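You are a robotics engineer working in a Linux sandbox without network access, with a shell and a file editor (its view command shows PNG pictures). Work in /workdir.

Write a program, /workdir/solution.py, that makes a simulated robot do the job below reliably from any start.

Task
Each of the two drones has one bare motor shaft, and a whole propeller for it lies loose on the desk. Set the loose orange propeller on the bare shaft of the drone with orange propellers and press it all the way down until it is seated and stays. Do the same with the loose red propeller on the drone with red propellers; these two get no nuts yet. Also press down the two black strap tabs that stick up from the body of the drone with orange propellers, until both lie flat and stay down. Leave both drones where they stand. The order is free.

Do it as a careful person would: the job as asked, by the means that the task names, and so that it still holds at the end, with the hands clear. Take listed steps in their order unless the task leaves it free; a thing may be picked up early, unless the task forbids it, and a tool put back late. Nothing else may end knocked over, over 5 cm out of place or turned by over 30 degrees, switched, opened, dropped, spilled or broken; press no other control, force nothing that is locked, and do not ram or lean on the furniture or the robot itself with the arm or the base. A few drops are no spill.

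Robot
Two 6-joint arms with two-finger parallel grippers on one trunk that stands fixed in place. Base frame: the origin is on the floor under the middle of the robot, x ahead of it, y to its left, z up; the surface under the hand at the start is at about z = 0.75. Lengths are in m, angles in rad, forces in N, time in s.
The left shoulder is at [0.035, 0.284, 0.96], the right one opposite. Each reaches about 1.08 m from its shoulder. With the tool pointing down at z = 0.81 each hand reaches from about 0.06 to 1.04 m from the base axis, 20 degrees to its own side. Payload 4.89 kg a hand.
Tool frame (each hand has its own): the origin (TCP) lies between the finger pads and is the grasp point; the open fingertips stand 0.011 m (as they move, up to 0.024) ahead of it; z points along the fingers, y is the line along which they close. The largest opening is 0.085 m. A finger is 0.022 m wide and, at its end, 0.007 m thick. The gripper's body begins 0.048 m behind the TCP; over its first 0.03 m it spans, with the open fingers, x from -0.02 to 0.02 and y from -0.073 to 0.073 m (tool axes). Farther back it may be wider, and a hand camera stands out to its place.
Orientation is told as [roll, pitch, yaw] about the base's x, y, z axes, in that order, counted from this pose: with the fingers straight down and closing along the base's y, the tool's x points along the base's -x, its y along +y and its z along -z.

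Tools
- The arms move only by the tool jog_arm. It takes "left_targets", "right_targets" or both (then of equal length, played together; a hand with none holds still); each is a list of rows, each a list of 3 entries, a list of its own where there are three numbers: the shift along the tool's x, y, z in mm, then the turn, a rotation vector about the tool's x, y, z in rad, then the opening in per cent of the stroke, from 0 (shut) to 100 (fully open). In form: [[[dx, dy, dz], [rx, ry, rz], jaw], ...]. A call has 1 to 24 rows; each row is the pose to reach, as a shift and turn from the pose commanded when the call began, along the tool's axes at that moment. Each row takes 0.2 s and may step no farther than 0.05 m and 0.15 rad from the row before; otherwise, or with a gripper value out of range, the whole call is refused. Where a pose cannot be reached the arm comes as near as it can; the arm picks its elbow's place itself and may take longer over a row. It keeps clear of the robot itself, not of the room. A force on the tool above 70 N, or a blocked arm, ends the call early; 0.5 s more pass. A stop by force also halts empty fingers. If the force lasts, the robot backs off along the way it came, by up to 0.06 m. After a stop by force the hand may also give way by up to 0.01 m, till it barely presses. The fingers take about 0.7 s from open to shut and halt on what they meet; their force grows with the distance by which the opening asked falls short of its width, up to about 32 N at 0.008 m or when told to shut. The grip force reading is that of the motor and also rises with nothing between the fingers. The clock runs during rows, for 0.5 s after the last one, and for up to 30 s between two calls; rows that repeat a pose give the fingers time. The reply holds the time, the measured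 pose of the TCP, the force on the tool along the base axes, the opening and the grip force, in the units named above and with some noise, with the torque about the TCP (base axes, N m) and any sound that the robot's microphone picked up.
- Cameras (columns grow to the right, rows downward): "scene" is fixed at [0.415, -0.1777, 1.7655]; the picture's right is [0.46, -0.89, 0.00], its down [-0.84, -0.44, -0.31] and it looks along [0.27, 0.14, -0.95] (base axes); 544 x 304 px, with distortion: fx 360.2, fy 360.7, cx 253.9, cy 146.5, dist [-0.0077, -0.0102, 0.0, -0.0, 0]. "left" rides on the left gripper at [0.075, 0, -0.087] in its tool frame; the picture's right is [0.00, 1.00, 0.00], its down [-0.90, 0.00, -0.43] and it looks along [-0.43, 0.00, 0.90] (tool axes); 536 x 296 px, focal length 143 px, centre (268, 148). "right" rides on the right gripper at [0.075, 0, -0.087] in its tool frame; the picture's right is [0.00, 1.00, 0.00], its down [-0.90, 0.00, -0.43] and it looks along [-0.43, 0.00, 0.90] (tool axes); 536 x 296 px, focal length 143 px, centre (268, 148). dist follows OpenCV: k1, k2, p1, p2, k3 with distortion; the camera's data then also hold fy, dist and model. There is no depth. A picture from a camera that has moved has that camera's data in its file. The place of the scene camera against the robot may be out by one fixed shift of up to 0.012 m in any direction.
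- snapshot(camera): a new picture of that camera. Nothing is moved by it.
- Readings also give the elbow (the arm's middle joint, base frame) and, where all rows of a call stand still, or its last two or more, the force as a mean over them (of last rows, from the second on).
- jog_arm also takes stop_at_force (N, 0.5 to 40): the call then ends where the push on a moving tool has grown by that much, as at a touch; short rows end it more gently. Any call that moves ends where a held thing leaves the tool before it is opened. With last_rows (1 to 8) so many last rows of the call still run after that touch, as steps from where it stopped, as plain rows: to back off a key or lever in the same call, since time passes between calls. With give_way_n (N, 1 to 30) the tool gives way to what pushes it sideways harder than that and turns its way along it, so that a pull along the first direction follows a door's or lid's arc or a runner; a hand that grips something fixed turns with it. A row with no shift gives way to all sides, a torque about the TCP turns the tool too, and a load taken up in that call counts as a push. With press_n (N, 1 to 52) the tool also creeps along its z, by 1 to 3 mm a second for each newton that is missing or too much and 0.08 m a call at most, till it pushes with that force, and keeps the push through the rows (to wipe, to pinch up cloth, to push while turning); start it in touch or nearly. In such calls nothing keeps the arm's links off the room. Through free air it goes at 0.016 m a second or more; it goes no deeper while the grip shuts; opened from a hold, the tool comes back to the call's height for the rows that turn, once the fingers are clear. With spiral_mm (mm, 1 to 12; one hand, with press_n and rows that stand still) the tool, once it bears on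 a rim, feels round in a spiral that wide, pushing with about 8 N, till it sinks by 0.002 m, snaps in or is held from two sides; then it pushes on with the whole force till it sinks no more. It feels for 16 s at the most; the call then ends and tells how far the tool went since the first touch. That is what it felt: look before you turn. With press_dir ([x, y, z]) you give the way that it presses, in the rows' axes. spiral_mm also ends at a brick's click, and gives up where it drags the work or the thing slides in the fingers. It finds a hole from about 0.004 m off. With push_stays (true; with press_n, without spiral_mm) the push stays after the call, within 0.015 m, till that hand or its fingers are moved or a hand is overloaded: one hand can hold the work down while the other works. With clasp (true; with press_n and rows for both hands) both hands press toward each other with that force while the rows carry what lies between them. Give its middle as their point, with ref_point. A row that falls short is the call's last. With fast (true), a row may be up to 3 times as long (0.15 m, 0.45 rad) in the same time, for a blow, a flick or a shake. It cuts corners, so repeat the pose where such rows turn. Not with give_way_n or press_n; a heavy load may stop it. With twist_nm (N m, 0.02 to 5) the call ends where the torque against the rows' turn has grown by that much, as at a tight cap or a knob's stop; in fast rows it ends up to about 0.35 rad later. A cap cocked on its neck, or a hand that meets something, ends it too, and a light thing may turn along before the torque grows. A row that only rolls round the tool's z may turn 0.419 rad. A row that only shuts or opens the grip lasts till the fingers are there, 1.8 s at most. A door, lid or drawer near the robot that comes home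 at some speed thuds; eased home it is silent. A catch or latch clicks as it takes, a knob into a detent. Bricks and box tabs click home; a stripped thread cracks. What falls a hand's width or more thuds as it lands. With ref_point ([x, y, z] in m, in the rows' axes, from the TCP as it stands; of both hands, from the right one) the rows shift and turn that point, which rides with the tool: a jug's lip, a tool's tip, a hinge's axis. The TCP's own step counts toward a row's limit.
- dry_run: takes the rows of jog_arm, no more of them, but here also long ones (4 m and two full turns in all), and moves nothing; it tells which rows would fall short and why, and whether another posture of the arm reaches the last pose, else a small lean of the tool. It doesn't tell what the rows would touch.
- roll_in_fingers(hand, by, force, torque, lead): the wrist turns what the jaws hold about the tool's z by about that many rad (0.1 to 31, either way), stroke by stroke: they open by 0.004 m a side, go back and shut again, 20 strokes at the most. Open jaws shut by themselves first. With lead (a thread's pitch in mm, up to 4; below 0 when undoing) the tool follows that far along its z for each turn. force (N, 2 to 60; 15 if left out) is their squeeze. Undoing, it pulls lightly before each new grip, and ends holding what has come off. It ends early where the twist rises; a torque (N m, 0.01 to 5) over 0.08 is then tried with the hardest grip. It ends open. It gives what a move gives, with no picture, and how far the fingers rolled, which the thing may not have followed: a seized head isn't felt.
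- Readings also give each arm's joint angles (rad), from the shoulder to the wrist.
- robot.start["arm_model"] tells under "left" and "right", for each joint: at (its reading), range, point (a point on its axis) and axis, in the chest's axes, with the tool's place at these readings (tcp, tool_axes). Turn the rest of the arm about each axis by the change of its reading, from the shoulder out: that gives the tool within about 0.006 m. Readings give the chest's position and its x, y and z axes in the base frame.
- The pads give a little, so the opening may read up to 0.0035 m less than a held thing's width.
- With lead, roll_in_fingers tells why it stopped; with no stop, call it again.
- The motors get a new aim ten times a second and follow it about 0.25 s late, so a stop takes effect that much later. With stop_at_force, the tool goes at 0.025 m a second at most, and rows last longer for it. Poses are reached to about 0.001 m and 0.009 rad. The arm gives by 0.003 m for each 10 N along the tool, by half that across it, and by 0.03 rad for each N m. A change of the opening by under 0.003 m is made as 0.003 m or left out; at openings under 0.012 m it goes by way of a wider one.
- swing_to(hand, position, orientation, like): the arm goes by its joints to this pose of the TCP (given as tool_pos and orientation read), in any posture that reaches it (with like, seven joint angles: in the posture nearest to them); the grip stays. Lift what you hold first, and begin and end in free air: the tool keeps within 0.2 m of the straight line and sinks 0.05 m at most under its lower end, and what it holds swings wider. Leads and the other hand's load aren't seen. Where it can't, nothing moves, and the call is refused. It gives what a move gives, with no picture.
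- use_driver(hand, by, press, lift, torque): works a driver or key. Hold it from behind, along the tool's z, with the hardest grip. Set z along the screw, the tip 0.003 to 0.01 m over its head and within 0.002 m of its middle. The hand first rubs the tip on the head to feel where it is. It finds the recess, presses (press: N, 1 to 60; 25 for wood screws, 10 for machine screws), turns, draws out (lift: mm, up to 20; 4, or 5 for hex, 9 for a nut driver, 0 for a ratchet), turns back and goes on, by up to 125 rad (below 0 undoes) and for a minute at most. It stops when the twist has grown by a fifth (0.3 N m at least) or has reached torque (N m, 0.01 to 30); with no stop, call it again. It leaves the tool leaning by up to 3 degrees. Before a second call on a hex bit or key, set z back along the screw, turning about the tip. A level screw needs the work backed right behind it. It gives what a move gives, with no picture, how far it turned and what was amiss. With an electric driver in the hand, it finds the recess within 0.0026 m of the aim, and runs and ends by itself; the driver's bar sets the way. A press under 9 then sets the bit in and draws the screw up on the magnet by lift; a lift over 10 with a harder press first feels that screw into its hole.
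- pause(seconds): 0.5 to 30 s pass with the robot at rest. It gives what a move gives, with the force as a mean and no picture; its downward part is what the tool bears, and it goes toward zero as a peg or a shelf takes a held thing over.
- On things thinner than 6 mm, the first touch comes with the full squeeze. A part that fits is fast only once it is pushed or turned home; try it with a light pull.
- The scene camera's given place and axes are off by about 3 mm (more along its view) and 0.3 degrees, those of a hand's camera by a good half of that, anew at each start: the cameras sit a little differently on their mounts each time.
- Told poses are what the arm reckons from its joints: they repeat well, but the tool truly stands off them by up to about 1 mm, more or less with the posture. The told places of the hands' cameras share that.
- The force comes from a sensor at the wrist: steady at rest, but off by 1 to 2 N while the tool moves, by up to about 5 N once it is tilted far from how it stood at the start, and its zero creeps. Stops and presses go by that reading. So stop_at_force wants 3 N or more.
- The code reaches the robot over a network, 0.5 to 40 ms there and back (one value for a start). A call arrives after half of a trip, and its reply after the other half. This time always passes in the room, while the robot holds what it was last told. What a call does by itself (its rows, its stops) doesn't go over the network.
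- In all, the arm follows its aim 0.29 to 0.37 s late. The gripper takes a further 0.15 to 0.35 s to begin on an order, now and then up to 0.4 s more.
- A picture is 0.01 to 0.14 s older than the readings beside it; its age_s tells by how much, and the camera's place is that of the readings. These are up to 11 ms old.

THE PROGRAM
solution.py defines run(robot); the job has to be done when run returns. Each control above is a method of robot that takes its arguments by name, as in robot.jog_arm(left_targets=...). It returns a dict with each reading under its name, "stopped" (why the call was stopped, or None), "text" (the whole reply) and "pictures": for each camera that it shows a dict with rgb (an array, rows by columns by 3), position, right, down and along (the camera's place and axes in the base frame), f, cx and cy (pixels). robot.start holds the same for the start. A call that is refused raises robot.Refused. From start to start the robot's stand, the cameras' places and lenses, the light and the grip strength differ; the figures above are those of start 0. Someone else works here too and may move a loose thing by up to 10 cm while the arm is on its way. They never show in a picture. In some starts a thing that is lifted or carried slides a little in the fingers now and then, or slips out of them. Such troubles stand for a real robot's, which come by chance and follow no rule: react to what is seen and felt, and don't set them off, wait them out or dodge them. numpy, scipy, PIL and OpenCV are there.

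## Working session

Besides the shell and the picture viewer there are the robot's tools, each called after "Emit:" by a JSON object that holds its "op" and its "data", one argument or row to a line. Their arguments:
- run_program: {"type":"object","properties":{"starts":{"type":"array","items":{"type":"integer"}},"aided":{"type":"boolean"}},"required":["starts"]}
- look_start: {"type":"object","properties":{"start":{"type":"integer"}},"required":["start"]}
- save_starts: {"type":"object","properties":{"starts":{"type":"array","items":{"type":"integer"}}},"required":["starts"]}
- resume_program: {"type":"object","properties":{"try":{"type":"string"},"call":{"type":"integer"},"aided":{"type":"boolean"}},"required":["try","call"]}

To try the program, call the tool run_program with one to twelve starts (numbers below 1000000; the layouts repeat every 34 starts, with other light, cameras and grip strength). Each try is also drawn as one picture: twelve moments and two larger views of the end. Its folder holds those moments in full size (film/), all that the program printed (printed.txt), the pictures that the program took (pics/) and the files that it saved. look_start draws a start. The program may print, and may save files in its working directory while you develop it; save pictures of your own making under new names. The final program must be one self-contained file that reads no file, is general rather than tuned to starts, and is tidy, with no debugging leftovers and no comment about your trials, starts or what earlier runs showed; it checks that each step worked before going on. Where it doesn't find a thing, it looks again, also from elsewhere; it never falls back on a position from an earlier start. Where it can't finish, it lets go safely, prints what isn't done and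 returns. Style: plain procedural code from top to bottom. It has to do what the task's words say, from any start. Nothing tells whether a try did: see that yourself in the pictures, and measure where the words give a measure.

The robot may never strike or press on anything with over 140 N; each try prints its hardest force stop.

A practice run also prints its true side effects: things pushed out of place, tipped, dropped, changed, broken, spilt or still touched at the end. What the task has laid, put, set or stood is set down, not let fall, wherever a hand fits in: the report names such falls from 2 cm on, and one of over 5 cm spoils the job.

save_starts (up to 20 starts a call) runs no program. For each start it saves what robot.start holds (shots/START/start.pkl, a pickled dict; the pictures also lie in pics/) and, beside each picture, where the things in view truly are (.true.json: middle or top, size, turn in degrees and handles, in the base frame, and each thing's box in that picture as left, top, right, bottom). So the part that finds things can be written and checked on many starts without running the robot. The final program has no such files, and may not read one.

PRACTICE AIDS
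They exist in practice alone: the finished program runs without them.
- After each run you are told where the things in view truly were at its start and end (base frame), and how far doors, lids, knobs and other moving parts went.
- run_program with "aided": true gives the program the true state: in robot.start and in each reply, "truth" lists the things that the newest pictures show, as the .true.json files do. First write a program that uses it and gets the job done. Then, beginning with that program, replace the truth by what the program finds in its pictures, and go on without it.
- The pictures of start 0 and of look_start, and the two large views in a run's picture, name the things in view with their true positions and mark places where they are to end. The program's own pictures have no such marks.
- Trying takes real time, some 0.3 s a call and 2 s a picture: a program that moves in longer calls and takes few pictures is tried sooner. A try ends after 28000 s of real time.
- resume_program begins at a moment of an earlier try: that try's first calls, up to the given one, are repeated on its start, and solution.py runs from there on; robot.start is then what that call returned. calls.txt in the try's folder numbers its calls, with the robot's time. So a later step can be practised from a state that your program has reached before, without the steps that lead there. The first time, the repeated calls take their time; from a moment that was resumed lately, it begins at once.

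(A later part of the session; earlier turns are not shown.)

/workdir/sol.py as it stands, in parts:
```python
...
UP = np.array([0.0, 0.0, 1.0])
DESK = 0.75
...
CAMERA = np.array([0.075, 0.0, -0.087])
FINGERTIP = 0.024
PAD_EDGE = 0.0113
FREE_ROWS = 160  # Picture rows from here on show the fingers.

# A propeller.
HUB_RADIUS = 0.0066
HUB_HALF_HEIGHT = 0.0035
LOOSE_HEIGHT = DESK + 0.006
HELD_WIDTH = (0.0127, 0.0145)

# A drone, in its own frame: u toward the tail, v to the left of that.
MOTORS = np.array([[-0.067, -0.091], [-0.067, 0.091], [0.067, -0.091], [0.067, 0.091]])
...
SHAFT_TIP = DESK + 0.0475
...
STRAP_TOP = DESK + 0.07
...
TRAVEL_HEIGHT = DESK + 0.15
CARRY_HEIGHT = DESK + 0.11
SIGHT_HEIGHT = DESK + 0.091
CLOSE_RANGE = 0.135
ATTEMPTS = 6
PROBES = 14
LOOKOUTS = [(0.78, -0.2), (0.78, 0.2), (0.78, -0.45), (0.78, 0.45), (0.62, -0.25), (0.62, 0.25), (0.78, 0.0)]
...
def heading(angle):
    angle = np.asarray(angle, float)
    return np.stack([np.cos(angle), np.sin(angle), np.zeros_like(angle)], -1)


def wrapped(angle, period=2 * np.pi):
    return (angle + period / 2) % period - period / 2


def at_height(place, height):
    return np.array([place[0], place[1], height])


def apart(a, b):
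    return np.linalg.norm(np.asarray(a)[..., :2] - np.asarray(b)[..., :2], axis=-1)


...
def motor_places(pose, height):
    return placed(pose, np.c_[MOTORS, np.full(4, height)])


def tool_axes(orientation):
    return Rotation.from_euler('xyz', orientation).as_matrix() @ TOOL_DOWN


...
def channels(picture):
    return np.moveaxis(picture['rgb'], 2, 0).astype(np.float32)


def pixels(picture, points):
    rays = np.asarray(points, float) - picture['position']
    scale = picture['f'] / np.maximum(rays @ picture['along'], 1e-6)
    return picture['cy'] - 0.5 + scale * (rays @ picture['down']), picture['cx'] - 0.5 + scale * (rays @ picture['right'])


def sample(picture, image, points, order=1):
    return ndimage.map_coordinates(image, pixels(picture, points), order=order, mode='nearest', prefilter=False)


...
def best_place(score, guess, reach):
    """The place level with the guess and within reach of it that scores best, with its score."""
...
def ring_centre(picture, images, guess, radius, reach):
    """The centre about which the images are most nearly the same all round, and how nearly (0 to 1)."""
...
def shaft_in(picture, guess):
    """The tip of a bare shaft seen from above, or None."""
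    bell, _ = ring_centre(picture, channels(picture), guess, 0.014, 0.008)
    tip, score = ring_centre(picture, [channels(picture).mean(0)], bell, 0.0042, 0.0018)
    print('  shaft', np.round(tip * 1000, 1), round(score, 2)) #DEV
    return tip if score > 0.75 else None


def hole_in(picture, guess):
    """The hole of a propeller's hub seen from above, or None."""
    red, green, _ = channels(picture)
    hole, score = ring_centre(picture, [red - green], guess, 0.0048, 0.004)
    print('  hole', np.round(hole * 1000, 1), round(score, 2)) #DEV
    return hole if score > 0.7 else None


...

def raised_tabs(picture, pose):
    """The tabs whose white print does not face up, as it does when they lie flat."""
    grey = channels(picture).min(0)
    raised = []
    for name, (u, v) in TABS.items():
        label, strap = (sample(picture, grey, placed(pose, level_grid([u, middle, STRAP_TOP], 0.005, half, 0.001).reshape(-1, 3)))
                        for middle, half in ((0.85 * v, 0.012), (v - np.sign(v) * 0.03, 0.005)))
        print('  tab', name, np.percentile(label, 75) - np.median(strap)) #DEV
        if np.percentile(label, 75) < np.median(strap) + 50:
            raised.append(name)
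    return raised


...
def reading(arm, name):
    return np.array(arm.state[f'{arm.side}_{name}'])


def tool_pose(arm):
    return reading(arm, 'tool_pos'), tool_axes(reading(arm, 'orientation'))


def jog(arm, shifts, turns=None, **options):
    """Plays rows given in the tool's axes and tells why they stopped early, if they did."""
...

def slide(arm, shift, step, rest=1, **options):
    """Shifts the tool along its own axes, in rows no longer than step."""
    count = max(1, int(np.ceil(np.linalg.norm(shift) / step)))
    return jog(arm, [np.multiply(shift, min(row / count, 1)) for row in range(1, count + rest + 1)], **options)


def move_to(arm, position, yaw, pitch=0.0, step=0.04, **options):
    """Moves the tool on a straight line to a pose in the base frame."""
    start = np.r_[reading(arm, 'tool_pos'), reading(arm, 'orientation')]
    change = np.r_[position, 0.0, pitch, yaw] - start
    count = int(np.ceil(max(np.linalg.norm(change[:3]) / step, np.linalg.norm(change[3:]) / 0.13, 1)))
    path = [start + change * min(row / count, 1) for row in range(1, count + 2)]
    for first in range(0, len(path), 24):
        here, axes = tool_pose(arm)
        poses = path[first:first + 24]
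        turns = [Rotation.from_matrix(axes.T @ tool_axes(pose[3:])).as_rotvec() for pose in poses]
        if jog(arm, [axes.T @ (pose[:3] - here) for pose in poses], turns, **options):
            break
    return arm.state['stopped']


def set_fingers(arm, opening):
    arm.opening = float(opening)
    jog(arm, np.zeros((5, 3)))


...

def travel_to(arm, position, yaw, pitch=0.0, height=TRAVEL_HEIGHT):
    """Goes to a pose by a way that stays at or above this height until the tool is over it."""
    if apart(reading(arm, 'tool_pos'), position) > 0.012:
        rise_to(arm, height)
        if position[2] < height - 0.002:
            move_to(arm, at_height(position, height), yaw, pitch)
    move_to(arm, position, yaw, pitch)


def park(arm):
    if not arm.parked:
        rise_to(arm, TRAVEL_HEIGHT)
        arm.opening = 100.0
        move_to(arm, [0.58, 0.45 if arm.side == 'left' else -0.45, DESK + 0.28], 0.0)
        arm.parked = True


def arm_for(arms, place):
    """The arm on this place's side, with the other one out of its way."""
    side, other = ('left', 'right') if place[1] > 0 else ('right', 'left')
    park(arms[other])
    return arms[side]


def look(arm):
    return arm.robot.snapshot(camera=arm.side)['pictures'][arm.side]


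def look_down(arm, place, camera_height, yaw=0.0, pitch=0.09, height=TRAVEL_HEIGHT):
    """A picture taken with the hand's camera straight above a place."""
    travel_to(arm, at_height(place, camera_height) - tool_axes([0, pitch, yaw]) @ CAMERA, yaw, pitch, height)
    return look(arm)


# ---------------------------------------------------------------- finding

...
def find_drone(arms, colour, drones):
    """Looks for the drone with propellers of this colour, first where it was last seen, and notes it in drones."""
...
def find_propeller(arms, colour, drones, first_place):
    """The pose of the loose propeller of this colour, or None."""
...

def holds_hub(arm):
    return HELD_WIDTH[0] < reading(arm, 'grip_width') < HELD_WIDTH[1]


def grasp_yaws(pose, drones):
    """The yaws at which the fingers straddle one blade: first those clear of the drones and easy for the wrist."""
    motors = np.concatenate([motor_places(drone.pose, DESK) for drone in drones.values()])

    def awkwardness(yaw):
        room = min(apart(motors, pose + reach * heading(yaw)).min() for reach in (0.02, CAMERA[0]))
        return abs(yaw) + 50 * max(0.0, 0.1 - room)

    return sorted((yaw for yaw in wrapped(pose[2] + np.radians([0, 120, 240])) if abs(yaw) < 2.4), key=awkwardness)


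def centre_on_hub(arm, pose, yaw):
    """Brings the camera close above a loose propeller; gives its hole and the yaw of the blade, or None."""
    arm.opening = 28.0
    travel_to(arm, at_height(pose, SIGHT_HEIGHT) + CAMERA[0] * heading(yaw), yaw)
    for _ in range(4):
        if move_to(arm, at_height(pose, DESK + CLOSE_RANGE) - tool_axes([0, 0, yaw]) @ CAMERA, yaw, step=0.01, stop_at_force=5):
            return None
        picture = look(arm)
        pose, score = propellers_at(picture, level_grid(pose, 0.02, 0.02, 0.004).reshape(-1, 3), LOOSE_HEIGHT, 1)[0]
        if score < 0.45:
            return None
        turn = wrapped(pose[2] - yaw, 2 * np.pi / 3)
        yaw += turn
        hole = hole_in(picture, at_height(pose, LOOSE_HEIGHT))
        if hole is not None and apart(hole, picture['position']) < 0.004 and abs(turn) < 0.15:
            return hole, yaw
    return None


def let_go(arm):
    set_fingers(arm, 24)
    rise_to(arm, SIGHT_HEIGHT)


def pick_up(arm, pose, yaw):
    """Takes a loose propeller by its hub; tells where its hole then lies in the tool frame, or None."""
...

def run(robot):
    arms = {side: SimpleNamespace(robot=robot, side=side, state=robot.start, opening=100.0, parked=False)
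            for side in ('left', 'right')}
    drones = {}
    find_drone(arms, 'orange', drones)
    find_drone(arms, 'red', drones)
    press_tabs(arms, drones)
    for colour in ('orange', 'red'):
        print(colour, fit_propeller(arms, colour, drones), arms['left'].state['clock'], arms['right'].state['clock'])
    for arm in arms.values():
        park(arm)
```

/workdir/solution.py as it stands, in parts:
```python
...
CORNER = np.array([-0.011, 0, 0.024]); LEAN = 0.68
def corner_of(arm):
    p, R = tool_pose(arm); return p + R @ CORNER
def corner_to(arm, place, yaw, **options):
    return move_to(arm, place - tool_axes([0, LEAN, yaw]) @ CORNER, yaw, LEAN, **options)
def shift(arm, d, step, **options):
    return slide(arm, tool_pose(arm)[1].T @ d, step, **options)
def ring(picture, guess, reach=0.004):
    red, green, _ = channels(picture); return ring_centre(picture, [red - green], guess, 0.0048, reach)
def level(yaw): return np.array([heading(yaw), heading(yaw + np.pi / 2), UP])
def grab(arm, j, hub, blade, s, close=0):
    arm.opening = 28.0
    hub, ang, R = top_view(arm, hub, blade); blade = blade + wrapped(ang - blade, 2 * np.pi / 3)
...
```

Emit:
{"op": "run_program", "data": {
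  "starts": [3],
  "aided": true
}}

```text
start 3: the program ran to its end; ended at 167 s after 170 calls; force stops 0; side effects: none; picture: runs/031_start3/film.png
truly, at the start (base frame, m): amber drone nose port motor middle [0.695, -0.205, 0.776], turned to -0.0 degrees (shut 0.0, open 360.0); red drone nose starboard motor middle [0.715, 0.209, 0.776], turned to 0.0 degrees (shut 0.0, open 360.0); amber drone nose strap tab middle [0.789, -0.075, 0.808], turned to 70.0 degrees (shut 0.0, open 70.0); amber drone tail strap tab middle [0.814, -0.201, 0.817], turned to 70.0 degrees (shut 0.0, open 70.0); red drone nose strap tab middle [0.777, 0.147, 0.796], turned to -0.0 degrees (shut 0.0, open 70.0); red drone nose battery strap middle [0.772, 0.122, 0.79], slid to -0.0 (shut -0.003, open 0.003); red-propeller drone middle [0.767, 0.109, 0.777], turned -99.0 degrees; red tail starboard propeller middle [0.844, 0.199, 0.786], turned -90.0 degrees; tied strap bundle middle [0.831, 0.247, 0.77], turned -88.0 degrees; red drone tail starboard motor middle [0.847, 0.187, 0.776], turned to -0.3 degrees (shut 0.0, open 360.0); red drone tail battery strap middle [0.811, 0.09, 0.792], slid to -0.0 (shut -0.003, open 0.003); red nose starboard propeller middle [0.713, 0.371, 0.754], turned -90.0 degrees; red nose port propeller middle [0.69, 0.019, 0.786], turned -89.0 degrees; red drone tail strap tab middle [0.807, 0.065, 0.797], turned to -0.0 degrees (shut 0.0, open 70.0); red drone nose port motor middle [0.686, 0.031, 0.775], turned to 0.3 degrees (shut 0.0, open 360.0); red drone power socket middle [0.865, 0.099, 0.807], turned to 8.0 degrees (shut -15.0, open 45.0)
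truly, at the end (base frame, m): amber drone nose port motor middle [0.696, -0.206, 0.776], turned to 14.1 degrees (shut 0.0, open 360.0); red drone nose starboard motor middle [0.717, 0.21, 0.776], turned to 4.4 degrees (shut 0.0, open 360.0); amber drone nose strap tab middle [0.788, -0.073, 0.808], turned to 70.0 degrees (shut 0.0, open 70.0); amber drone tail strap tab middle [0.816, -0.199, 0.817], turned to 70.0 degrees (shut 0.0, open 70.0); drone video goggles middle [0.743, -0.592, 0.801], turned -20.0 degrees; amber nose port propeller middle [0.693, -0.221, 0.788], turned -101.0 degrees; red nose starboard propeller middle [0.717, 0.199, 0.786], turned -52.0 degrees; padded pouch middle [0.87, -0.377, 0.77]; amber tail port propeller middle [0.82, -0.219, 0.788], turned -89.0 degrees; yellow battery black lead middle [0.893, 0.498, 0.758]; tied strap bundle middle [0.831, 0.247, 0.77], turned -88.0 degrees; amber drone tail port motor middle [0.83, -0.225, 0.776], turned to 0.0 degrees (shut 0.0, open 360.0); yellow battery red lead middle [0.901, 0.499, 0.762]; yellow battery plug middle [0.899, 0.424, 0.754], turned -180.0 degrees; red drone nose strap tab middle [0.776, 0.147, 0.796], turned to -0.0 degrees (shut 0.0, open 70.0); yellow battery middle [0.895, 0.6, 0.768], turned -90.0 degrees
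truly, parts that move: amber drone nose port motor turns from 0 (shut) to 360 (open) degrees: -0 at the start, -0 to 15.7 on the way, 14.1 at the end; red drone nose starboard motor turns from 0 (shut) to 360 (open) degrees: 0 at the start, -0.1 to 4.4 on the way, 4.4 at the end; amber drone nose strap tab turns from 0 (shut) to 70 (open) degrees: 70 at the start, 70 to 70 on the way, 70 at the end; amber drone tail strap tab turns from 0 (shut) to 70 (open) degrees: 70 at the start, 70 to 70 on the way, 70 at the end; red drone nose strap tab turns from 0 (shut) to 70 (open) degrees: -0 at the start, -0 to -0 on the way, -0 at the end; red drone nose battery strap slides from -3 (shut) to 3 (open) mm: -0 at the start, -0 to -0 on the way, -0 at the end; red drone tail starboard motor turns from 0 (shut) to 360 (open) degrees: -0.3 at the start, -0.3 to -0.2 on the way, -0.3 at the end; red drone tail battery strap slides from -3 (shut) to 3 (open) mm: -0 at the start, -0 to -0 on the way, -0 at the end
136 24.4 ([0.704, -0.399, 0.769], -87.0, 0, [0.765, 0.773])
side look [ 2.78 -0.36  0.  ] 0.3935131
0 (0, 0) [0.77 0.24] [ 0.24 -0.42] [0.03 0.61] 0.99 0.50 z 3.2 end hole [-0.22 -0.5 ] bore [-0.17 -0.23] depth 5.9 IN 1 0.0136
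1 (0, 0) [-0.   -0.08] [0. 0.] [ 0.02 -0.01] 0.99 0.49 z 2.7 end hole [-0.12 -0.45] bore [-0.16 -0.39] depth 7.1 IN 1 0.0136
2 (0.5, 0) [-0.03 -0.04] [ 0.92 -0.47] [0.7  0.89] 0.99 0.44 z 2.6 end hole [ 0.79 -0.44] bore [ 0.08 -1.17] depth 1.6 miss 1 0.0136
3 (-0.5, 0) [ 0.41 -0.49] [-0.29  0.13] [-1.65 -0.05] 0.98 0.30 z 2.7 end hole [0.12 0.31] bore [0.16 0.28] depth 7.4 IN 1 0.0136
4 (0, 0.5) [-0.05  0.2 ] [-0.08  0.23] [-0.14  0.29] 0.99 0.44 z 2.9 end hole [0.39 0.46] bore [-0.25 -1.27] depth 1.5 miss 1 0.0136
5 (0, -0.5) [0.24 0.48] [-0.15 -0.06] [ 0.33 -0.49] 0.98 0.49 z 2.2 end hole [-0.08 -1.24] bore [-0.1  -0.68] depth 5.9 IN 1 0.0136
6 (0, 0) [ 0.14 -0.54] [-0.37 -0.06] [-0.29  0.05] 0.99 0.45 z 2.3 end hole [0.32 0.16] bore [0.06 0.14] depth 6.3 IN 1 0.0136
7 (0, 0) [0.27 0.19] [ 0.05 -0.23] [ 0.03 -0.27] 0.99 0.52 z 3.0 end hole [-0.29 -0.16] bore [-0.23  0.15] depth 6.5 IN 1 0.0136
press 16.697929165938042 True
([0.693, -0.222, 0.784], -96.0, 1, [0.78, 0.789])
left floor 0.7494 h 2.2 held [ 2.23 -1.78  1.84] 0.99 0.0136 26.8 ([0.716, 0.369, 0.766], -93.0, 0, [0.762, 0.77])
side look [ 0.48 -1.16  0.  ] 0.358187
0 (0, 0) [ 0.99 -0.6 ] [ 0.37 -0.24] [-0.46  0.43] 0.99 0.39 z 2.5 end hole [ 0.31 -0.06] bore [ 0.27 -0.11] depth 6.0 IN 1 0.0136
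1 (0, 0) [ 0.25 -0.23] [ 0.34 -0.21] [-0.5   0.44] 0.99 0.40 z 2.7 end hole [-0.03  0.07] bore [-0.06  0.07] depth 6.7 IN 1 0.0136
2 (0.5, 0) [ 0.29 -0.24] [ 0.3  -0.27] [ 0.35 -0.2 ] 0.99 0.45 z 2.2 end hole [0.75 0.42] bore [0.27 0.21] depth 2.0 miss 1 0.0136
3 (-0.5, 0) [0.45 0.52] [-0.66  0.06] [-0.64  0.13] 0.98 0.39 z 2.7 end hole [ 0.41 -0.21] bore [0.48 0.12] depth 1.9 miss 1 0.0136
4 (0, 0.5) [-0.05 -0.34] [-0.36  0.72] [0.39 0.35] 0.98 0.43 z 2.5 end hole [-0.37  0.67] bore [-0.03  0.19] depth 1.8 miss 1 0.0136
5 (0, -0.5) [-0.45  0.7 ] [ 0.04 -0.71] [ 0.03 -0.68] 0.99 0.40 z 2.1 end hole [0.3  0.18] bore [0.09 0.09] depth 5.8 IN 1 0.0136
6 (0, 0) [ 0.52 -0.18] [-0.41  0.43] [ 0.52 -0.23] 0.99 0.44 z 2.8 end hole [-0.32  0.01] bore [0.11 0.66] depth 5.2 miss 1 0.0136
7 (0, 0) [-0.22 -0.01] [-0.18 -0.06] [-0.2   0.03] 0.99 0.41 z 2.3 end hole [-0.03  0.02] bore [ 0.1  -0.07] depth 5.7 IN 1 0.0136
press 19.251880510889773 True
([0.714, 0.199, 0.782], -58.0, 1, [0.778, 0.787])
```

```bash
cd /workdir && cp sol.py sol_v1.py && python - <<'P'
s=open('sol.py').read()
def cut(a,b,new=''):
    global s
    i=s.index(a); j=s.index(b,i) if b else len(s); s=s[:i]+new+s[j:]
cut('PAD_EDGE = 0.0113','FREE_ROWS','''CORNER = np.array([-0.011, 0.0, FINGERTIP])  # The lowest edge of the fingertips while the hand leans.
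LEAN = 0.68  # At this pitch the camera looks straight down between the fingers at a held hub.
''')
cut('HUB_RADIUS =','LOOSE_HEIGHT','''HUB_HALF_HEIGHT = 0.004
''')
s=s.replace('''HELD_WIDTH = (0.0127, 0.0145)
''','''HELD_WIDTH = (0.0127, 0.0145)
TWIST = {'orange': -0.26, 'red': 0.26}  # The blades' slant lets the fingers farthest over the hub at this turn.
''')
cut('CARRY_HEIGHT =','ATTEMPTS','''HOVER_HEIGHT = SHAFT_TIP + 0.0095
''')
s=s.replace('PROBES = 14','PROBES = 8')
cut('def hole_in','def raised_tabs','''def hole_in(picture, guess, reach):
    """The hole of a propeller's hub seen from above, or None."""
    red, green, _ = channels(picture)
    hole, score = ring_centre(picture, [red - green], guess, 0.0048, reach)
    if score < 0.9: print('  hole', np.round(hole * 1000, 1), round(score, 2)) #DEV
    return hole if score > 0.75 else None


def bore_behind(picture, hole):
    """The dark middle of a shaft's tip as it shows through a hub's hole, or None."""
    red = channels(picture)[0]
    circle = heading(np.arange(16) * np.pi / 8)

    def score(centres):
        rim, middle = (sample(picture, red, centres[:, None] + radius * circle, 3) for radius in (0.0018, 0.0005))
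        return (rim.mean(1) - 0.5 * rim.std(1) - middle.mean(1)) / (rim.mean(1) + 10)

    bore, contrast = best_place(score, at_height(hole, SHAFT_TIP), 0.0017)
    print('    bore', np.round((bore - hole)[:2] * 1000, 2), round(contrast, 2), 'z %.1f' % (1000 * (hole[2] - HUB_HALF_HEIGHT - SHAFT_TIP))) #DEV
    return bore if contrast > 0.12 else None


''')
cut('def set_fingers','def travel_to','''def shift(arm, change, step=0.02, **options):
    """Shifts the tool by a vector of the base frame, in rows no longer than step."""
    count = max(1, int(np.ceil(np.linalg.norm(change) / step)))
    rows = np.minimum(np.arange(1, count + 2) / count, 1)[:, None] * change
    return jog(arm, rows @ tool_pose(arm)[1], **options)


def set_fingers(arm, opening):
    arm.opening = float(opening)
    jog(arm, np.zeros((5, 3)))


def rise_to(arm, height):
    missing = height - reading(arm, 'tool_pos')[2]
    if missing > 0.002:
        shift(arm, missing * UP, 0.015)


''')
cut('def slide(','def move_to')
s=s.replace('''def park(arm):''','''def corner_of(arm):
    position, axes = tool_pose(arm)
    return position + axes @ CORNER


def leaning_at(corner, yaw):
    """The tool's position, yaw and pitch that put the leaning fingers' corner at a place."""
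    return corner - tool_axes([0, LEAN, yaw]) @ CORNER, yaw, LEAN


def park(arm):''')
cut('def look_down','# ---------------------------------------------------------------- finding','''def look_down(arm, place, camera_height, yaw=0.0, pitch=0.09):
    """A picture taken with the hand's camera straight above a place."""
    travel_to(arm, at_height(place, camera_height) - tool_axes([0, pitch, yaw]) @ CAMERA, yaw, pitch)
    return look(arm)


''')
s=s.replace('''def travel_to(arm, position, yaw, pitch=0.0, height=TRAVEL_HEIGHT):
    """Goes to a pose by a way that stays at or above this height until the tool is over it."""
    if apart(reading(arm, 'tool_pos'), position) > 0.012:
        rise_to(arm, height)
        if position[2] < height - 0.002:
            move_to(arm, at_height(position, height), yaw, pitch)
    move_to(arm, position, yaw, pitch)
''','''def travel_to(arm, position, yaw, pitch=0.0, **options):
    """Goes to a pose by a way that stays high until the tool is over it; the options hold for the last stretch."""
    rise_to(arm, TRAVEL_HEIGHT)
    if position[2] < TRAVEL_HEIGHT:
        move_to(arm, at_height(position, TRAVEL_HEIGHT), yaw, pitch)
    return move_to(arm, position, yaw, pitch, **options)
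''')
cut('def holds_hub','def run(robot)','''def holds_hub(arm):
    return HELD_WIDTH[0] < reading(arm, 'grip_width') < HELD_WIDTH[1]


def grasp_yaws(pose, colour, drones):
    """The yaws at which the hand leans over the gap between two blades: first those clear of the drones."""
    motors = np.concatenate([motor_places(drone.pose, DESK) for drone in drones.values()])

    def awkwardness(yaw):
        room = min(apart(motors, pose + reach * heading(yaw)).min() for reach in (0.03, 0.08))
        return abs(yaw) + 50 * max(0.0, 0.1 - room)

    return sorted(wrapped(pose[2] + np.radians([60, 180, 300]) + TWIST[colour]), key=awkwardness)


def fitting_yaw(pose, shaft):
    """A yaw at which the hand leans away from the drone's body."""
    outward = np.arctan2(shaft[1] - pose[1], shaft[0] - pose[0])
    sideways = pose[2] + np.sign(wrapped(outward - pose[2])) * np.pi / 2
    return min(wrapped(sideways + np.radians([-45, 0, 45])), key=abs)


def sight_shaft(arm, guess, yaw):
    """The tip of a bare shaft as the leaning, open hand sees it from close above, or None."""
    arm.opening = 100.0
    return shaft_in(look_down(arm, guess, SHAFT_TIP + 0.16, yaw, LEAN), guess)


def held_hole(arm, picture, grip):
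    """Where the hole of the held hub is now, or None if the hub has left its place in the fingers."""
    position, axes = tool_pose(arm)
    return hole_in(picture, position + axes @ grip.hole, 0.003) if holds_hub(arm) else None


def let_go(arm):
    set_fingers(arm, 24)
    rise_to(arm, TRAVEL_HEIGHT)


def pick_up(arm, pose, yaw):
    """Pinches a loose propeller's hub with the leaning fingers' corner and lifts it; gives the grip, or None."""
    ahead = heading(yaw)
    arm.opening = 28.0
    hole = at_height(pose, LOOSE_HEIGHT)
    if travel_to(arm, *leaning_at(at_height(hole - 0.013 * ahead, DESK + 0.03), yaw), stop_at_force=5):
        return None
    hole = hole_in(look(arm), hole, 0.008)
    if hole is None:
        return None
    touched = move_to(arm, *leaning_at(at_height(hole - 0.013 * ahead, DESK - 0.008), yaw), step=0.003, stop_at_force=4)
    floor = corner_of(arm)[2]
    hole = hole_in(look(arm), at_height(hole, floor + HUB_HALF_HEIGHT), 0.004)
    print('  floor', floor) #DEV
    if not touched or floor > DESK + 0.009 or hole is None:
        return None
    arm.opening = 20.0
    move_to(arm, *leaning_at(at_height(hole + 0.001 * ahead, floor + 0.002), yaw), step=0.002)
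    set_fingers(arm, GRIP)
    position, axes = tool_pose(arm)
    expected = at_height(corner_of(arm) + 0.003 * ahead, floor + HUB_HALF_HEIGHT)
    grip = SimpleNamespace(hole=axes.T @ (expected - position), taken_at=position, yaw=yaw)
    if holds_hub(arm):
        shift(arm, 0.012 * UP, 0.006)
        hole = held_hole(arm, look(arm), grip)
        if hole is not None:
            position, axes = tool_pose(arm)
            grip.hole = axes.T @ (hole - position)
            print('  held', np.round(1000 * (hole - corner_of(arm)) @ np.array([ahead, UP]).T, 1), reading(arm, 'grip_width'), reading(arm, 'grip_force')) #DEV
            return grip
    put_back(arm, grip)
    return None


def carry(arm, position, yaw, drones):
    """Takes the held propeller to a pose, only as high up as the drones on the way ask for."""
    way = np.linspace(reading(arm, 'tool_pos'), position, 20)
    crosses = any(apart(way, drone.pose).min() < 0.095 for drone in drones.values())
    height = leaning_at((STRAP_TOP + 0.03 if crosses else SHAFT_TIP + 0.013) * UP, yaw)[0][2]
    rise_to(arm, height)
    return move_to(arm, at_height(position, height), yaw, LEAN) or move_to(arm, position, yaw, LEAN)


def put_back(arm, grip):
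    """Sets what the fingers still hold down where it was taken, and opens them."""
    if reading(arm, 'grip_width') > 0.0008:
        height = reading(arm, 'tool_pos')[2]
        move_to(arm, at_height(grip.taken_at, height), grip.yaw, LEAN)
        move_to(arm, grip.taken_at, grip.yaw, LEAN, step=0.005, stop_at_force=4)
    let_go(arm)


def misalignment(arm, grip):
    """The level step from the held hub's hole to the shaft seen through it, or None if either is not seen."""
    picture = look(arm)
    hole = held_hole(arm, picture, grip)
    if hole is not None: print('    hand', np.round(pixels(picture, hole), 2), reading(arm, 'grip_width'), end='') #DEV
    bore = None if hole is None else bore_behind(picture, hole)
    return None if bore is None else at_height(bore - hole, 0.0)


def hub_height(arm, grip):
    """How far the held hub's underside is above the tip of a shaft."""
    position, axes = tool_pose(arm)
    return (position + axes @ grip.hole)[2] - HUB_HALF_HEIGHT - SHAFT_TIP


def thread_onto(arm, grip):
    """Lowers the held hub over the shaft below it, steering by the view through its hole; tells whether it went on."""
    for _ in range(PROBES):
        step = misalignment(arm, grip)
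        # The arm ignores very small steps, so each correction rides on a part of the way down.
        for height in (0.0048, 0.0025):
            if step is not None:
                shift(arm, step + (height - hub_height(arm, grip)) * UP, 0.005)
                step = misalignment(arm, grip)
        if step is None:
            return False
        if np.linalg.norm(step) < 0.0008:
            depths = np.arange(0.0012, hub_height(arm, grip) + 0.009, 0.0012)
            jog(arm, (step - depths[:, None] * UP) @ tool_pose(arm)[1], stop_at_force=3)
            print('  probe', arm.side, 'depth %.1f' % (-1000 * hub_height(arm, grip)), arm.state['stopped'] is None) #DEV
            if hub_height(arm, grip) < -0.005:
                step = misalignment(arm, grip)
                if step is not None and np.linalg.norm(step) < 0.0008:
                    return True
        shift(arm, (0.007 - hub_height(arm, grip)) * UP, 0.002)
    return False


def press_down(arm, force):
    """Presses straight down and tells whether something was heard to snap home."""
    jog(arm, np.zeros((4, 3)), press_n=force, press_dir=(-UP @ tool_pose(arm)[1]).tolist())
    print('  press', force, 'corner %.1f' % (1000 * (corner_of(arm)[2] - SHAFT_TIP)), 'snap' in arm.state['text'], reading(arm, 'grip_width')) #DEV
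    return 'snap' in arm.state['text']


def fit_propeller(arms, colour, drones):
    """Tells whether the loose propeller of this colour ended seated on its drone."""
    last_seen = None
    for attempt in range(ATTEMPTS):
        drone = find_drone(arms, colour, drones)
        if not drone:
            return False
        motor = motor_places(drone.pose, SHAFT_TIP)[np.argmin(drone.mounted)]
        pose = find_propeller(arms, colour, drones, motor if last_seen is None else last_seen)
        print('  propeller', colour, pose) #DEV
        if pose is None:
            continue
        last_seen = pose
        arm = arm_for(arms, (pose + motor) / 2)
        yaw = fitting_yaw(drone.pose, motor)
        shaft = sight_shaft(arm, motor, yaw)
        if shaft is None:
            continue
        yaws = grasp_yaws(pose, colour, drones)
        grip = pick_up(arm, pose, yaws[attempt // 2 % 2])
        if not grip:
            continue
        over_shaft = shaft + (0.007 + HUB_HALF_HEIGHT) * UP - tool_axes([0, LEAN, yaw]) @ grip.hole
        if carry(arm, over_shaft, yaw, drones) or not thread_onto(arm, grip):
            put_back(arm, grip)
            continue
        seated = press_down(arm, 20) or press_down(arm, 30)
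        let_go(arm)
        return seated
    return False


''')
s=s.replace("HOVER_HEIGHT = SHAFT_TIP + 0.0095\n","GRIP = 0\n")
open('sol.py','w').write(s)
P
cp sol.py solution.py; python -c "import sol"; python -m pyflakes sol.py 2>/dev/null | head
```

```text
(no output)
```

Emit:
{"op": "run_program", "data": {
  "starts": [0,1],
  "aided": true
}}

```text
start 0: the program ran to its end; ended at 298 s after 199 calls; force stops 0; side effects: none; picture: runs/032_start0/film.png
truly, at the start (base frame, m): amber drone nose port motor middle [0.745, -0.255, 0.776], turned to -0.0 degrees (shut 0.0, open 360.0); red drone nose starboard motor middle [0.765, 0.159, 0.776], turned to 0.0 degrees (shut 0.0, open 360.0); amber drone nose strap tab middle [0.839, -0.125, 0.808], turned to 70.0 degrees (shut 0.0, open 70.0); amber drone tail strap tab middle [0.864, -0.251, 0.817], turned to 70.0 degrees (shut 0.0, open 70.0); amber nose port propeller middle [0.75, -0.446, 0.757], turned -90.0 degrees; drone video goggles middle [0.793, -0.642, 0.801], turned -20.0 degrees; red drone nose strap tab middle [0.827, 0.097, 0.796], turned to -0.0 degrees (shut 0.0, open 70.0); red nose port propeller middle [0.74, -0.031, 0.786], turned -89.0 degrees; red drone nose battery strap middle [0.822, 0.072, 0.79], slid to -0.0 (shut -0.003, open 0.003); red drone nose port motor middle [0.736, -0.019, 0.775], turned to 0.3 degrees (shut 0.0, open 360.0); red nose starboard propeller middle [0.763, 0.321, 0.754], turned -90.0 degrees; red-propeller drone middle [0.817, 0.059, 0.777], turned -99.0 degrees; padded pouch middle [0.92, -0.427, 0.77]; amber tail port propeller middle [0.868, -0.271, 0.788], turned -90.0 degrees; amber drone tail port motor middle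 [0.877, -0.278, 0.776], turned to -0.0 degrees (shut 0.0, open 360.0); red drone tail battery strap middle [0.861, 0.04, 0.792], slid to -0.0 (shut -0.003, open 0.003)
truly, at the end (base frame, m): amber drone nose port motor middle [0.746, -0.257, 0.774], turned to -5.2 degrees (shut 0.0, open 360.0); red drone nose starboard motor middle [0.766, 0.159, 0.776], turned to -1.4 degrees (shut 0.0, open 360.0); amber drone nose strap tab middle [0.832, -0.156, 0.811], turned to -0.0 degrees (shut 0.0, open 70.0); amber drone tail strap tab middle [0.869, -0.216, 0.812], turned to -0.0 degrees (shut 0.0, open 70.0); amber nose port propeller middle [0.742, -0.272, 0.786], turned -102.0 degrees; drone video goggles middle [0.793, -0.642, 0.801], turned -20.0 degrees; amber tail port propeller middle [0.869, -0.269, 0.79], turned -88.0 degrees; red nose starboard propeller middle [0.765, 0.148, 0.786], turned -56.0 degrees; amber drone tail port motor middle [0.88, -0.275, 0.778], turned to -0.0 degrees (shut 0.0, open 360.0); padded pouch middle [0.92, -0.427, 0.77]; amber drone nose battery strap middle [0.83, -0.179, 0.798], slid to 0.0004 (shut -0.003, open 0.003); amber-propeller drone middle [0.824, -0.175, 0.778], turned -97.0 degrees
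truly, parts that move: amber drone nose port motor turns from 0 (shut) to 360 (open) degrees: -0 at the start, -5.2 to -0 on the way, -5.2 at the end; red drone nose starboard motor turns from 0 (shut) to 360 (open) degrees: 0 at the start, -1.6 to 0.1 on the way, -1.4 at the end; amber drone nose strap tab turns from 0 (shut) to 70 (open) degrees: 70 at the start, -0 to 70 on the way, -0 at the end; amber drone tail strap tab turns from 0 (shut) to 70 (open) degrees: 70 at the start, -0 to 70 on the way, -0 at the end; red drone nose strap tab turns from 0 (shut) to 70 (open) degrees: -0 at the start, -0 to -0 on the way, -0 at the end; red drone nose battery strap slides from -3 (shut) to 3 (open) mm: -0 at the start, -0 to -0 on the way, -0 at the end; red drone nose port motor turns from 0 (shut) to 360 (open) degrees: 0.3 at the start, 0.3 to 0.3 on the way, 0.3 at the end; amber drone tail port motor turns from 0 (shut) to 360 (open) degrees: -0 at the start, -0 to -0 on the way, -0 at the end
4378
  propeller orange [ 0.7586625  -0.4541875   0.54600536]
  shaft [ 737.7 -256.2  797.5] 0.52
  drone [ 0.8268 -0.1798 -0.167 ] [0.14 0.97 0.96 0.93]
  tab nose 89.33085
  tab tail 102.74621
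  propeller orange [ 0.7592625  -0.4542625   0.54600536]
  shaft [ 745.  -257.4  797.5] 0.89
  hole [ 759.8 -451.1  756. ] 0.84
  hole [ 760.  -450.9  756.7] 0.88
  floor 0.7527024917382247
  held [1.8 2.2] 0.0135 31.4
    hand [181.2  265.71] 0.0135    bore [-1.64  0.33] 0.05 z 6.5
  STOP stopped in row 15 (right hand): the held thing left the tool; the commanded pose is now the measured one [ 0.7596 -0.4076  0.8306] 0.0
  drone [ 0.8267 -0.1798 -0.1633] [0.14 0.96 0.96 0.91]
  tab nose 93.93772
  tab tail 86.959366
  propeller orange [ 0.8077375  -0.3458375   2.02351876]
  shaft [ 744.6 -257.4  797.5] 0.81
  hole [ 805.4 -347.   756. ] 0.9
  floor 0.752515464123819
  held [3.3 1.7] 0.0135 31.4
    hand [181.48 265.77] 0.0135    bore [-0.02 -0.22] 0.21 z 7.1
    hand [181.5  265.74] 0.0135    bore [ 0.04 -0.16] 0.17 z 5.2
    hand [181.67 265.72] 0.0135    bore [-0.29  0.29] 0.21 z 2.1
  probe right depth 1.8 False
    hand [181.55 265.8 ] 0.0135    bore [-0.18 -0.11] 0.19 z 7.7
    hand [181.6  265.73] 0.0135    bore [-0.07  0.04] 0.2 z 4.7
    hand [181.61 265.74] 0.0135    bore [-0.07  0.09] 0.21 z 2.5
  probe right depth 8.4 True
    hand [181.7  266.04] 0.0135    bore [-0.09  0.09] 0.22 z -8.4
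  press 20 corner -16.3 True 0.0132
orange True 20.2 231.7
  drone [ 0.8174  0.0593 -0.197 ] [0.84 0.15 0.71 0.97]
  tab nose 2.4162674
  tab tail 68.65099
  propeller red [0.7694     0.3284375  0.81275804]
  shaft [764.2 159.5 797.5] 0.87
  floor 0.7488346953623572
  held [0.3 1. ] 0.0135 32.2
    hand [179.21 268.1 ] 0.0135    bore [ 0.4  -0.27] 0.47 z 7.4
    hand [179.27 268.04] 0.0135    bore [ 0.38 -0.22] 0.45 z 4.1
    hand [179.39 267.9 ] 0.0135    bore [-0.33 -0.4 ] 0.46 z 2.8
  probe left depth 3.1 False
    hand [179.39 268.09] 0.0135    bore [-0.02 -0.16] 0.45 z 7.0
    hand [179.41 268.1 ] 0.0135    bore [-0.09 -0.13] 0.45 z 4.9
    hand [179.44 268.11] 0.0135    bore [-0.09 -0.22] 0.43 z 2.1
  probe left depth 3.0 False
    hand [179.11 268.04] 0.0135    bore [0.24 0.58] 0.48 z 6.6
    hand [179.22 268.06] 0.0135    bore [0.04 0.51] 0.45 z 5.6
    hand [179.37 268.01] 0.0135    bore [-0.11 -0.44] 0.47 z 2.0
  probe left depth 8.8 True
    hand [179.39 268.18] 0.0135    bore [ 0.02 -0.13] 0.44 z -8.8
  press 20 corner -17.8 True 0.0135
red True 294.4 235.4

start 1: the program ran to its end; ended at 134 s after 87 calls; force stops 0; side effects: none; picture: runs/032_start1/film.png
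truly, at the start (base frame, m): amber drone nose port motor middle [0.695, -0.155, 0.776], turned to -0.0 degrees (shut 0.0, open 360.0); red drone nose starboard motor middle [0.715, 0.259, 0.776], turned to 0.0 degrees (shut 0.0, open 360.0); amber drone nose strap tab middle [0.789, -0.025, 0.808], turned to 70.0 degrees (shut 0.0, open 70.0); amber drone tail strap tab middle [0.814, -0.151, 0.817], turned to 70.0 degrees (shut 0.0, open 70.0); amber nose port propeller middle [0.7, -0.346, 0.757], turned -90.0 degrees; red nose port propeller middle [0.69, 0.069, 0.786], turned -89.0 degrees; red drone nose port motor middle [0.686, 0.081, 0.775], turned to 0.3 degrees (shut 0.0, open 360.0); red drone nose strap tab middle [0.777, 0.197, 0.796], turned to -0.0 degrees (shut 0.0, open 70.0); red drone nose battery strap middle [0.772, 0.172, 0.79], slid to -0.0 (shut -0.003, open 0.003); red-propeller drone middle [0.767, 0.159, 0.777], turned -99.0 degrees; amber nose starboard propeller middle [0.727, 0.038, 0.788], turned -90.0 degrees; amber drone nose starboard motor middle [0.723, 0.026, 0.776], turned to -0.1 degrees (shut 0.0, open 360.0); amber tail port propeller middle [0.818, -0.171, 0.788], turned -90.0 degrees; amber drone nose battery strap middle [0.781, -0.08, 0.797], slid to -0.0 (shut -0.003, open 0.003); red drone tail strap tab middle [0.807, 0.115, 0.797], turned to -0.0 degrees (shut 0.0, open 70.0); red drone tail battery strap middle [0.812, 0.14, 0.792], slid to -0.0 (shut -0.003, open 0.003)
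truly, at the end (base frame, m): amber drone nose port motor middle [0.696, -0.157, 0.776], turned to -2.4 degrees (shut 0.0, open 360.0); red drone nose starboard motor middle [0.717, 0.26, 0.776], turned to 3.5 degrees (shut 0.0, open 360.0); amber drone nose strap tab middle [0.783, -0.056, 0.81], turned to -0.0 degrees (shut 0.0, open 70.0); amber drone tail strap tab middle [0.82, -0.117, 0.81], turned to -0.0 degrees (shut 0.0, open 70.0); drone video goggles middle [0.743, -0.542, 0.801], turned -20.0 degrees; red nose starboard propeller middle [0.717, 0.249, 0.786], turned -52.0 degrees; tied strap bundle middle [0.831, 0.297, 0.77], turned -88.0 degrees; red drone nose strap tab middle [0.777, 0.197, 0.796], turned to -0.0 degrees (shut 0.0, open 70.0); amber nose port propeller middle [0.692, -0.172, 0.788], turned -102.0 degrees; padded pouch middle [0.87, -0.327, 0.77]; red drone nose battery strap middle [0.772, 0.172, 0.79], slid to -0.0 (shut -0.003, open 0.003); red tail starboard propeller middle [0.846, 0.248, 0.786], turned -90.0 degrees; red drone tail starboard motor middle [0.849, 0.235, 0.776], turned to 1.4 degrees (shut 0.0, open 360.0); red-propeller drone middle [0.766, 0.159, 0.777], turned -101.0 degrees; amber tail port propeller middle [0.819, -0.17, 0.788], turned -89.0 degrees; propeller nut middle [0.683, 0.083, 0.793], turned -90.0 degrees
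truly, parts that move: amber drone nose port motor turns from 0 (shut) to 360 (open) degrees: -0 at the start, -2.4 to -0 on the way, -2.4 at the end; red drone nose starboard motor turns from 0 (shut) to 360 (open) degrees: 0 at the start, 0 to 3.5 on the way, 3.5 at the end; amber drone nose strap tab turns from 0 (shut) to 70 (open) degrees: 70 at the start, -0 to 70 on the way, -0 at the end; amber drone tail strap tab turns from 0 (shut) to 70 (open) degrees: 70 at the start, -0 to 70 on the way, -0 at the end; red drone nose port motor turns from 0 (shut) to 360 (open) degrees: 0.3 at the start, 0.3 to 0.3 on the way, 0.3 at the end; red drone nose strap tab turns from 0 (shut) to 70 (open) degrees: -0 at the start, -0 to -0 on the way, -0 at the end; red drone nose battery strap slides from -3 (shut) to 3 (open) mm: -0 at the start, -0 to -0 on the way, -0 at the end; amber drone nose starboard motor turns from 0 (shut) to 360 (open) degrees: -0.1 at the start, -0.7 to -0.1 on the way, -0.7 at the end
  drone [ 0.7743 -0.0785 -0.1633] [0.06 0.99 0.97 0.93]
  tab nose -19.17141
  tab tail -9.365784
  drone [ 0.769   0.1592 -0.1595] [0.85 0.27 0.72 0.9 ]
  tab nose 61.125893
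  tab tail 39.2248
  pressed nose [ 0.7836 -0.0618  0.8417] True
  pressed tail [ 0.8202 -0.1141  0.8411] True
  drone [ 0.7741 -0.0781 -0.1745] [0.06 0.99 0.96 0.94]
  tab nose 140.11871
  tab tail 130.69867
  drone [ 0.7742 -0.0765 -0.1708] [0.07 0.99 0.97 0.98]
  tab nose 139.61597
  tab tail 134.53714
  propeller orange [ 0.69935    -0.332275    0.49600536]
  shaft [ 693.3 -156.3  797.5] 0.96
  hole [ 699.1 -330.7  756. ] 0.9
  hole [ 699.5 -330.5  756.7] 0.87
  floor 0.7527150065434272
  held [1.3 1.7] 0.0136 31.2
    hand [179.99 267.18] 0.0136    bore [-0.51  0.42] 0.34 z 6.5
    hand [179.99 267.1 ] 0.0136    bore [-0.11 -0.11] 0.46 z 4.9
    hand [179.95 267.09] 0.0136    bore [0.18 0.38] 0.35 z 2.5
  probe right depth 8.1 True
    hand [180.04 267.4 ] 0.0136    bore [0.27 0.11] 0.39 z -8.1
  press 20 corner -15.2 True 0.0136
orange True 18.3 83.4
  drone [ 0.7688  0.1595 -0.167 ] [0.78 0.18 0.74 0.88]
  tab nose 38.819923
  tab tail 39.31546
  propeller red [0.719575   0.4283375  0.80650804]
  shaft [715.4 258.9 797.5] 0.84
  hole [719.3 429.6 753.6] 0.89
  floor 0.7496412969901514
  held [0.5 1.3] 0.0136 30.5
    hand [179.85 266.74] 0.0136    bore [-0.6  -0.16] 0.28 z 7.4
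    hand [179.8  266.72] 0.0136    bore [-0.36 -0.87] 0.22 z 4.3
    hand [179.77 266.73] 0.0136    bore [0.18 0.2 ] 0.3 z 2.4
  probe left depth 7.9 True
    hand [179.95 266.68] 0.0136    bore [ 0.13 -0.02] 0.27 z -7.9
  press 20 corner -16.7 True 0.0136
red True 130.0 87.4
```

```bash
cd /workdir && head -42 runs/032_start0/printed.txt | cut -c1-140; cat runs/032_start0/calls.txt | sed -n '30,100p' | cut -c1-110 | tr '\n' ';' | cut -c1-3000
```

```text
  drone [ 0.826  -0.1798 -0.1633] [0.12 0.97 0.95 0.92]
  tab nose -26.013771
  tab tail -0.9948044
  drone [ 0.8176  0.0591 -0.1933] [0.86 0.14 0.74 0.97]
  tab nose 4.1731033
  tab tail 80.091286
  pressed nose [ 0.836  -0.1627  0.8417] True
  pressed tail [ 0.8719 -0.2159  0.8401] True
  drone [ 0.8264 -0.1802 -0.167 ] [0.13 0.97 0.96 0.91]
  tab nose 96.794876
  tab tail 92.15906
  drone [ 0.826  -0.1799 -0.167 ] [0.12 0.96 0.94 0.93]
  tab nose 84.39463
  tab tail 95.12599
  propeller orange [ 0.751475   -0.436025    0.52725536]
  shaft [ 735.7 -256.6  797.5] 0.81
  hole [ 750.1 -438.4  756. ] 0.87
  hole [ 750.4 -438.5  756.4] 0.84
  floor 0.7524348909929063
  held [2.6 1.6] 0.0135 31.8
    hand [180.9 266.1] 0.0135    bore [ 0.11 -1.42] 0.1 z 7.1
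  drone [ 0.8258 -0.1803 -0.1633] [0.1  0.97 0.95 0.91]
  tab nose 90.8396
  tab tail 93.78506
  propeller orange [ 0.7568125  -0.4448      0.50850536]
  shaft [ 740.  -250.6  797.5] 0.81
  hole [ 756.1 -450.1  756. ] 0.89
  hole [ 756.3 -449.8  756.7] 0.83
  floor 0.7527348071513262
  held [2.6 2. ] 0.0135 31.4
    hand [180.95 265.77] 0.0135    bore [-0.09 -2.  ] 0.09 z 6.7
  drone [ 0.8259 -0.1797 -0.167 ] [0.13 0.96 0.95 0.91]
  tab nose 92.92638
  tab tail 101.44378
  propeller orange [ 0.7586625  -0.4541875   0.54600536]
  shaft [ 737.7 -256.2  797.5] 0.52
  drone [ 0.8268 -0.1798 -0.167 ] [0.14 0.97 0.96 0.93]
  tab nose 89.33085
  tab tail 102.74621
  propeller orange [ 0.7592625  -0.4542625   0.54600536]
  shaft [ 745.  -257.4  797.5] 0.89
  hole [ 759.8 -451.1  756. ] 0.84
30 46.7 s jog_arm;31 46.7 s snapshot;32 49.8 s jog_arm;33 51.1 s jog_arm;34 51.1 s snapshot;35 52.9 s jog_arm;36 54.8 s jog_arm;37 59.4 s jog_arm;38 59.5 s snapshot;39 62.4 s jog_arm;40 62.5 s snapshot;41 65.0 s jog_arm;42 67.1 s jog_arm;43 68.3 s jog_arm;44 68.4 s snapshot;45 69.9 s jog_arm;46 71.8 s jog_arm;47 72.8 s jog_arm;48 72.9 s snapshot;49 74.8 s jog_arm;50 77.7 s jog_arm;51 79.8 s jog_arm;52 82.3 s jog_arm;53 84.8 s jog_arm;54 84.8 s snapshot;55 87.2 s jog_arm;56 87.3 s snapshot;57 90.2 s jog_arm;58 91.5 s jog_arm;59 91.5 s snapshot;60 93.3 s jog_arm;61 95.2 s jog_arm;62 99.9 s jog_arm;63 99.9 s snapshot;64 102.9 s jog_arm;65 103.0 s snapshot;66 105.5 s jog_arm;67 107.3 s jog_arm;68 108.6 s jog_arm;69 108.7 s snapshot;70 110.2 s jog_arm;71 112.2 s jog_arm;72 113.3 s jog_arm;73 113.4 s snapshot;74 115.5 s jog_arm;75 118.5 s jog_arm;76 120.4 s jog_arm;77 122.9 s jog_arm;78 125.6 s jog_arm;79 125.6 s snapshot;80 128.1 s jog_arm;81 128.1 s snapshot;82 131.1 s jog_arm;83 132.3 s jog_arm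;84 132.4 s snapshot;85 134.2 s jog_arm;86 136.7 s jog_arm;87 136.7 s snapshot;88 139.2 s jog_arm;89 139.2 s snapshot;90 142.2 s jog_arm;91 143.5 s jog_arm;92 143.5 s snapshot;93 145.3 s jog_arm;94 149.8 s jog_arm;95 154.4 s jog_arm;96 154.5 s snapshot;97 157.5 s jog_arm;98 157.5 s snapshot;99 160.0 s jog_arm;100 162.1 s jog_arm;
```

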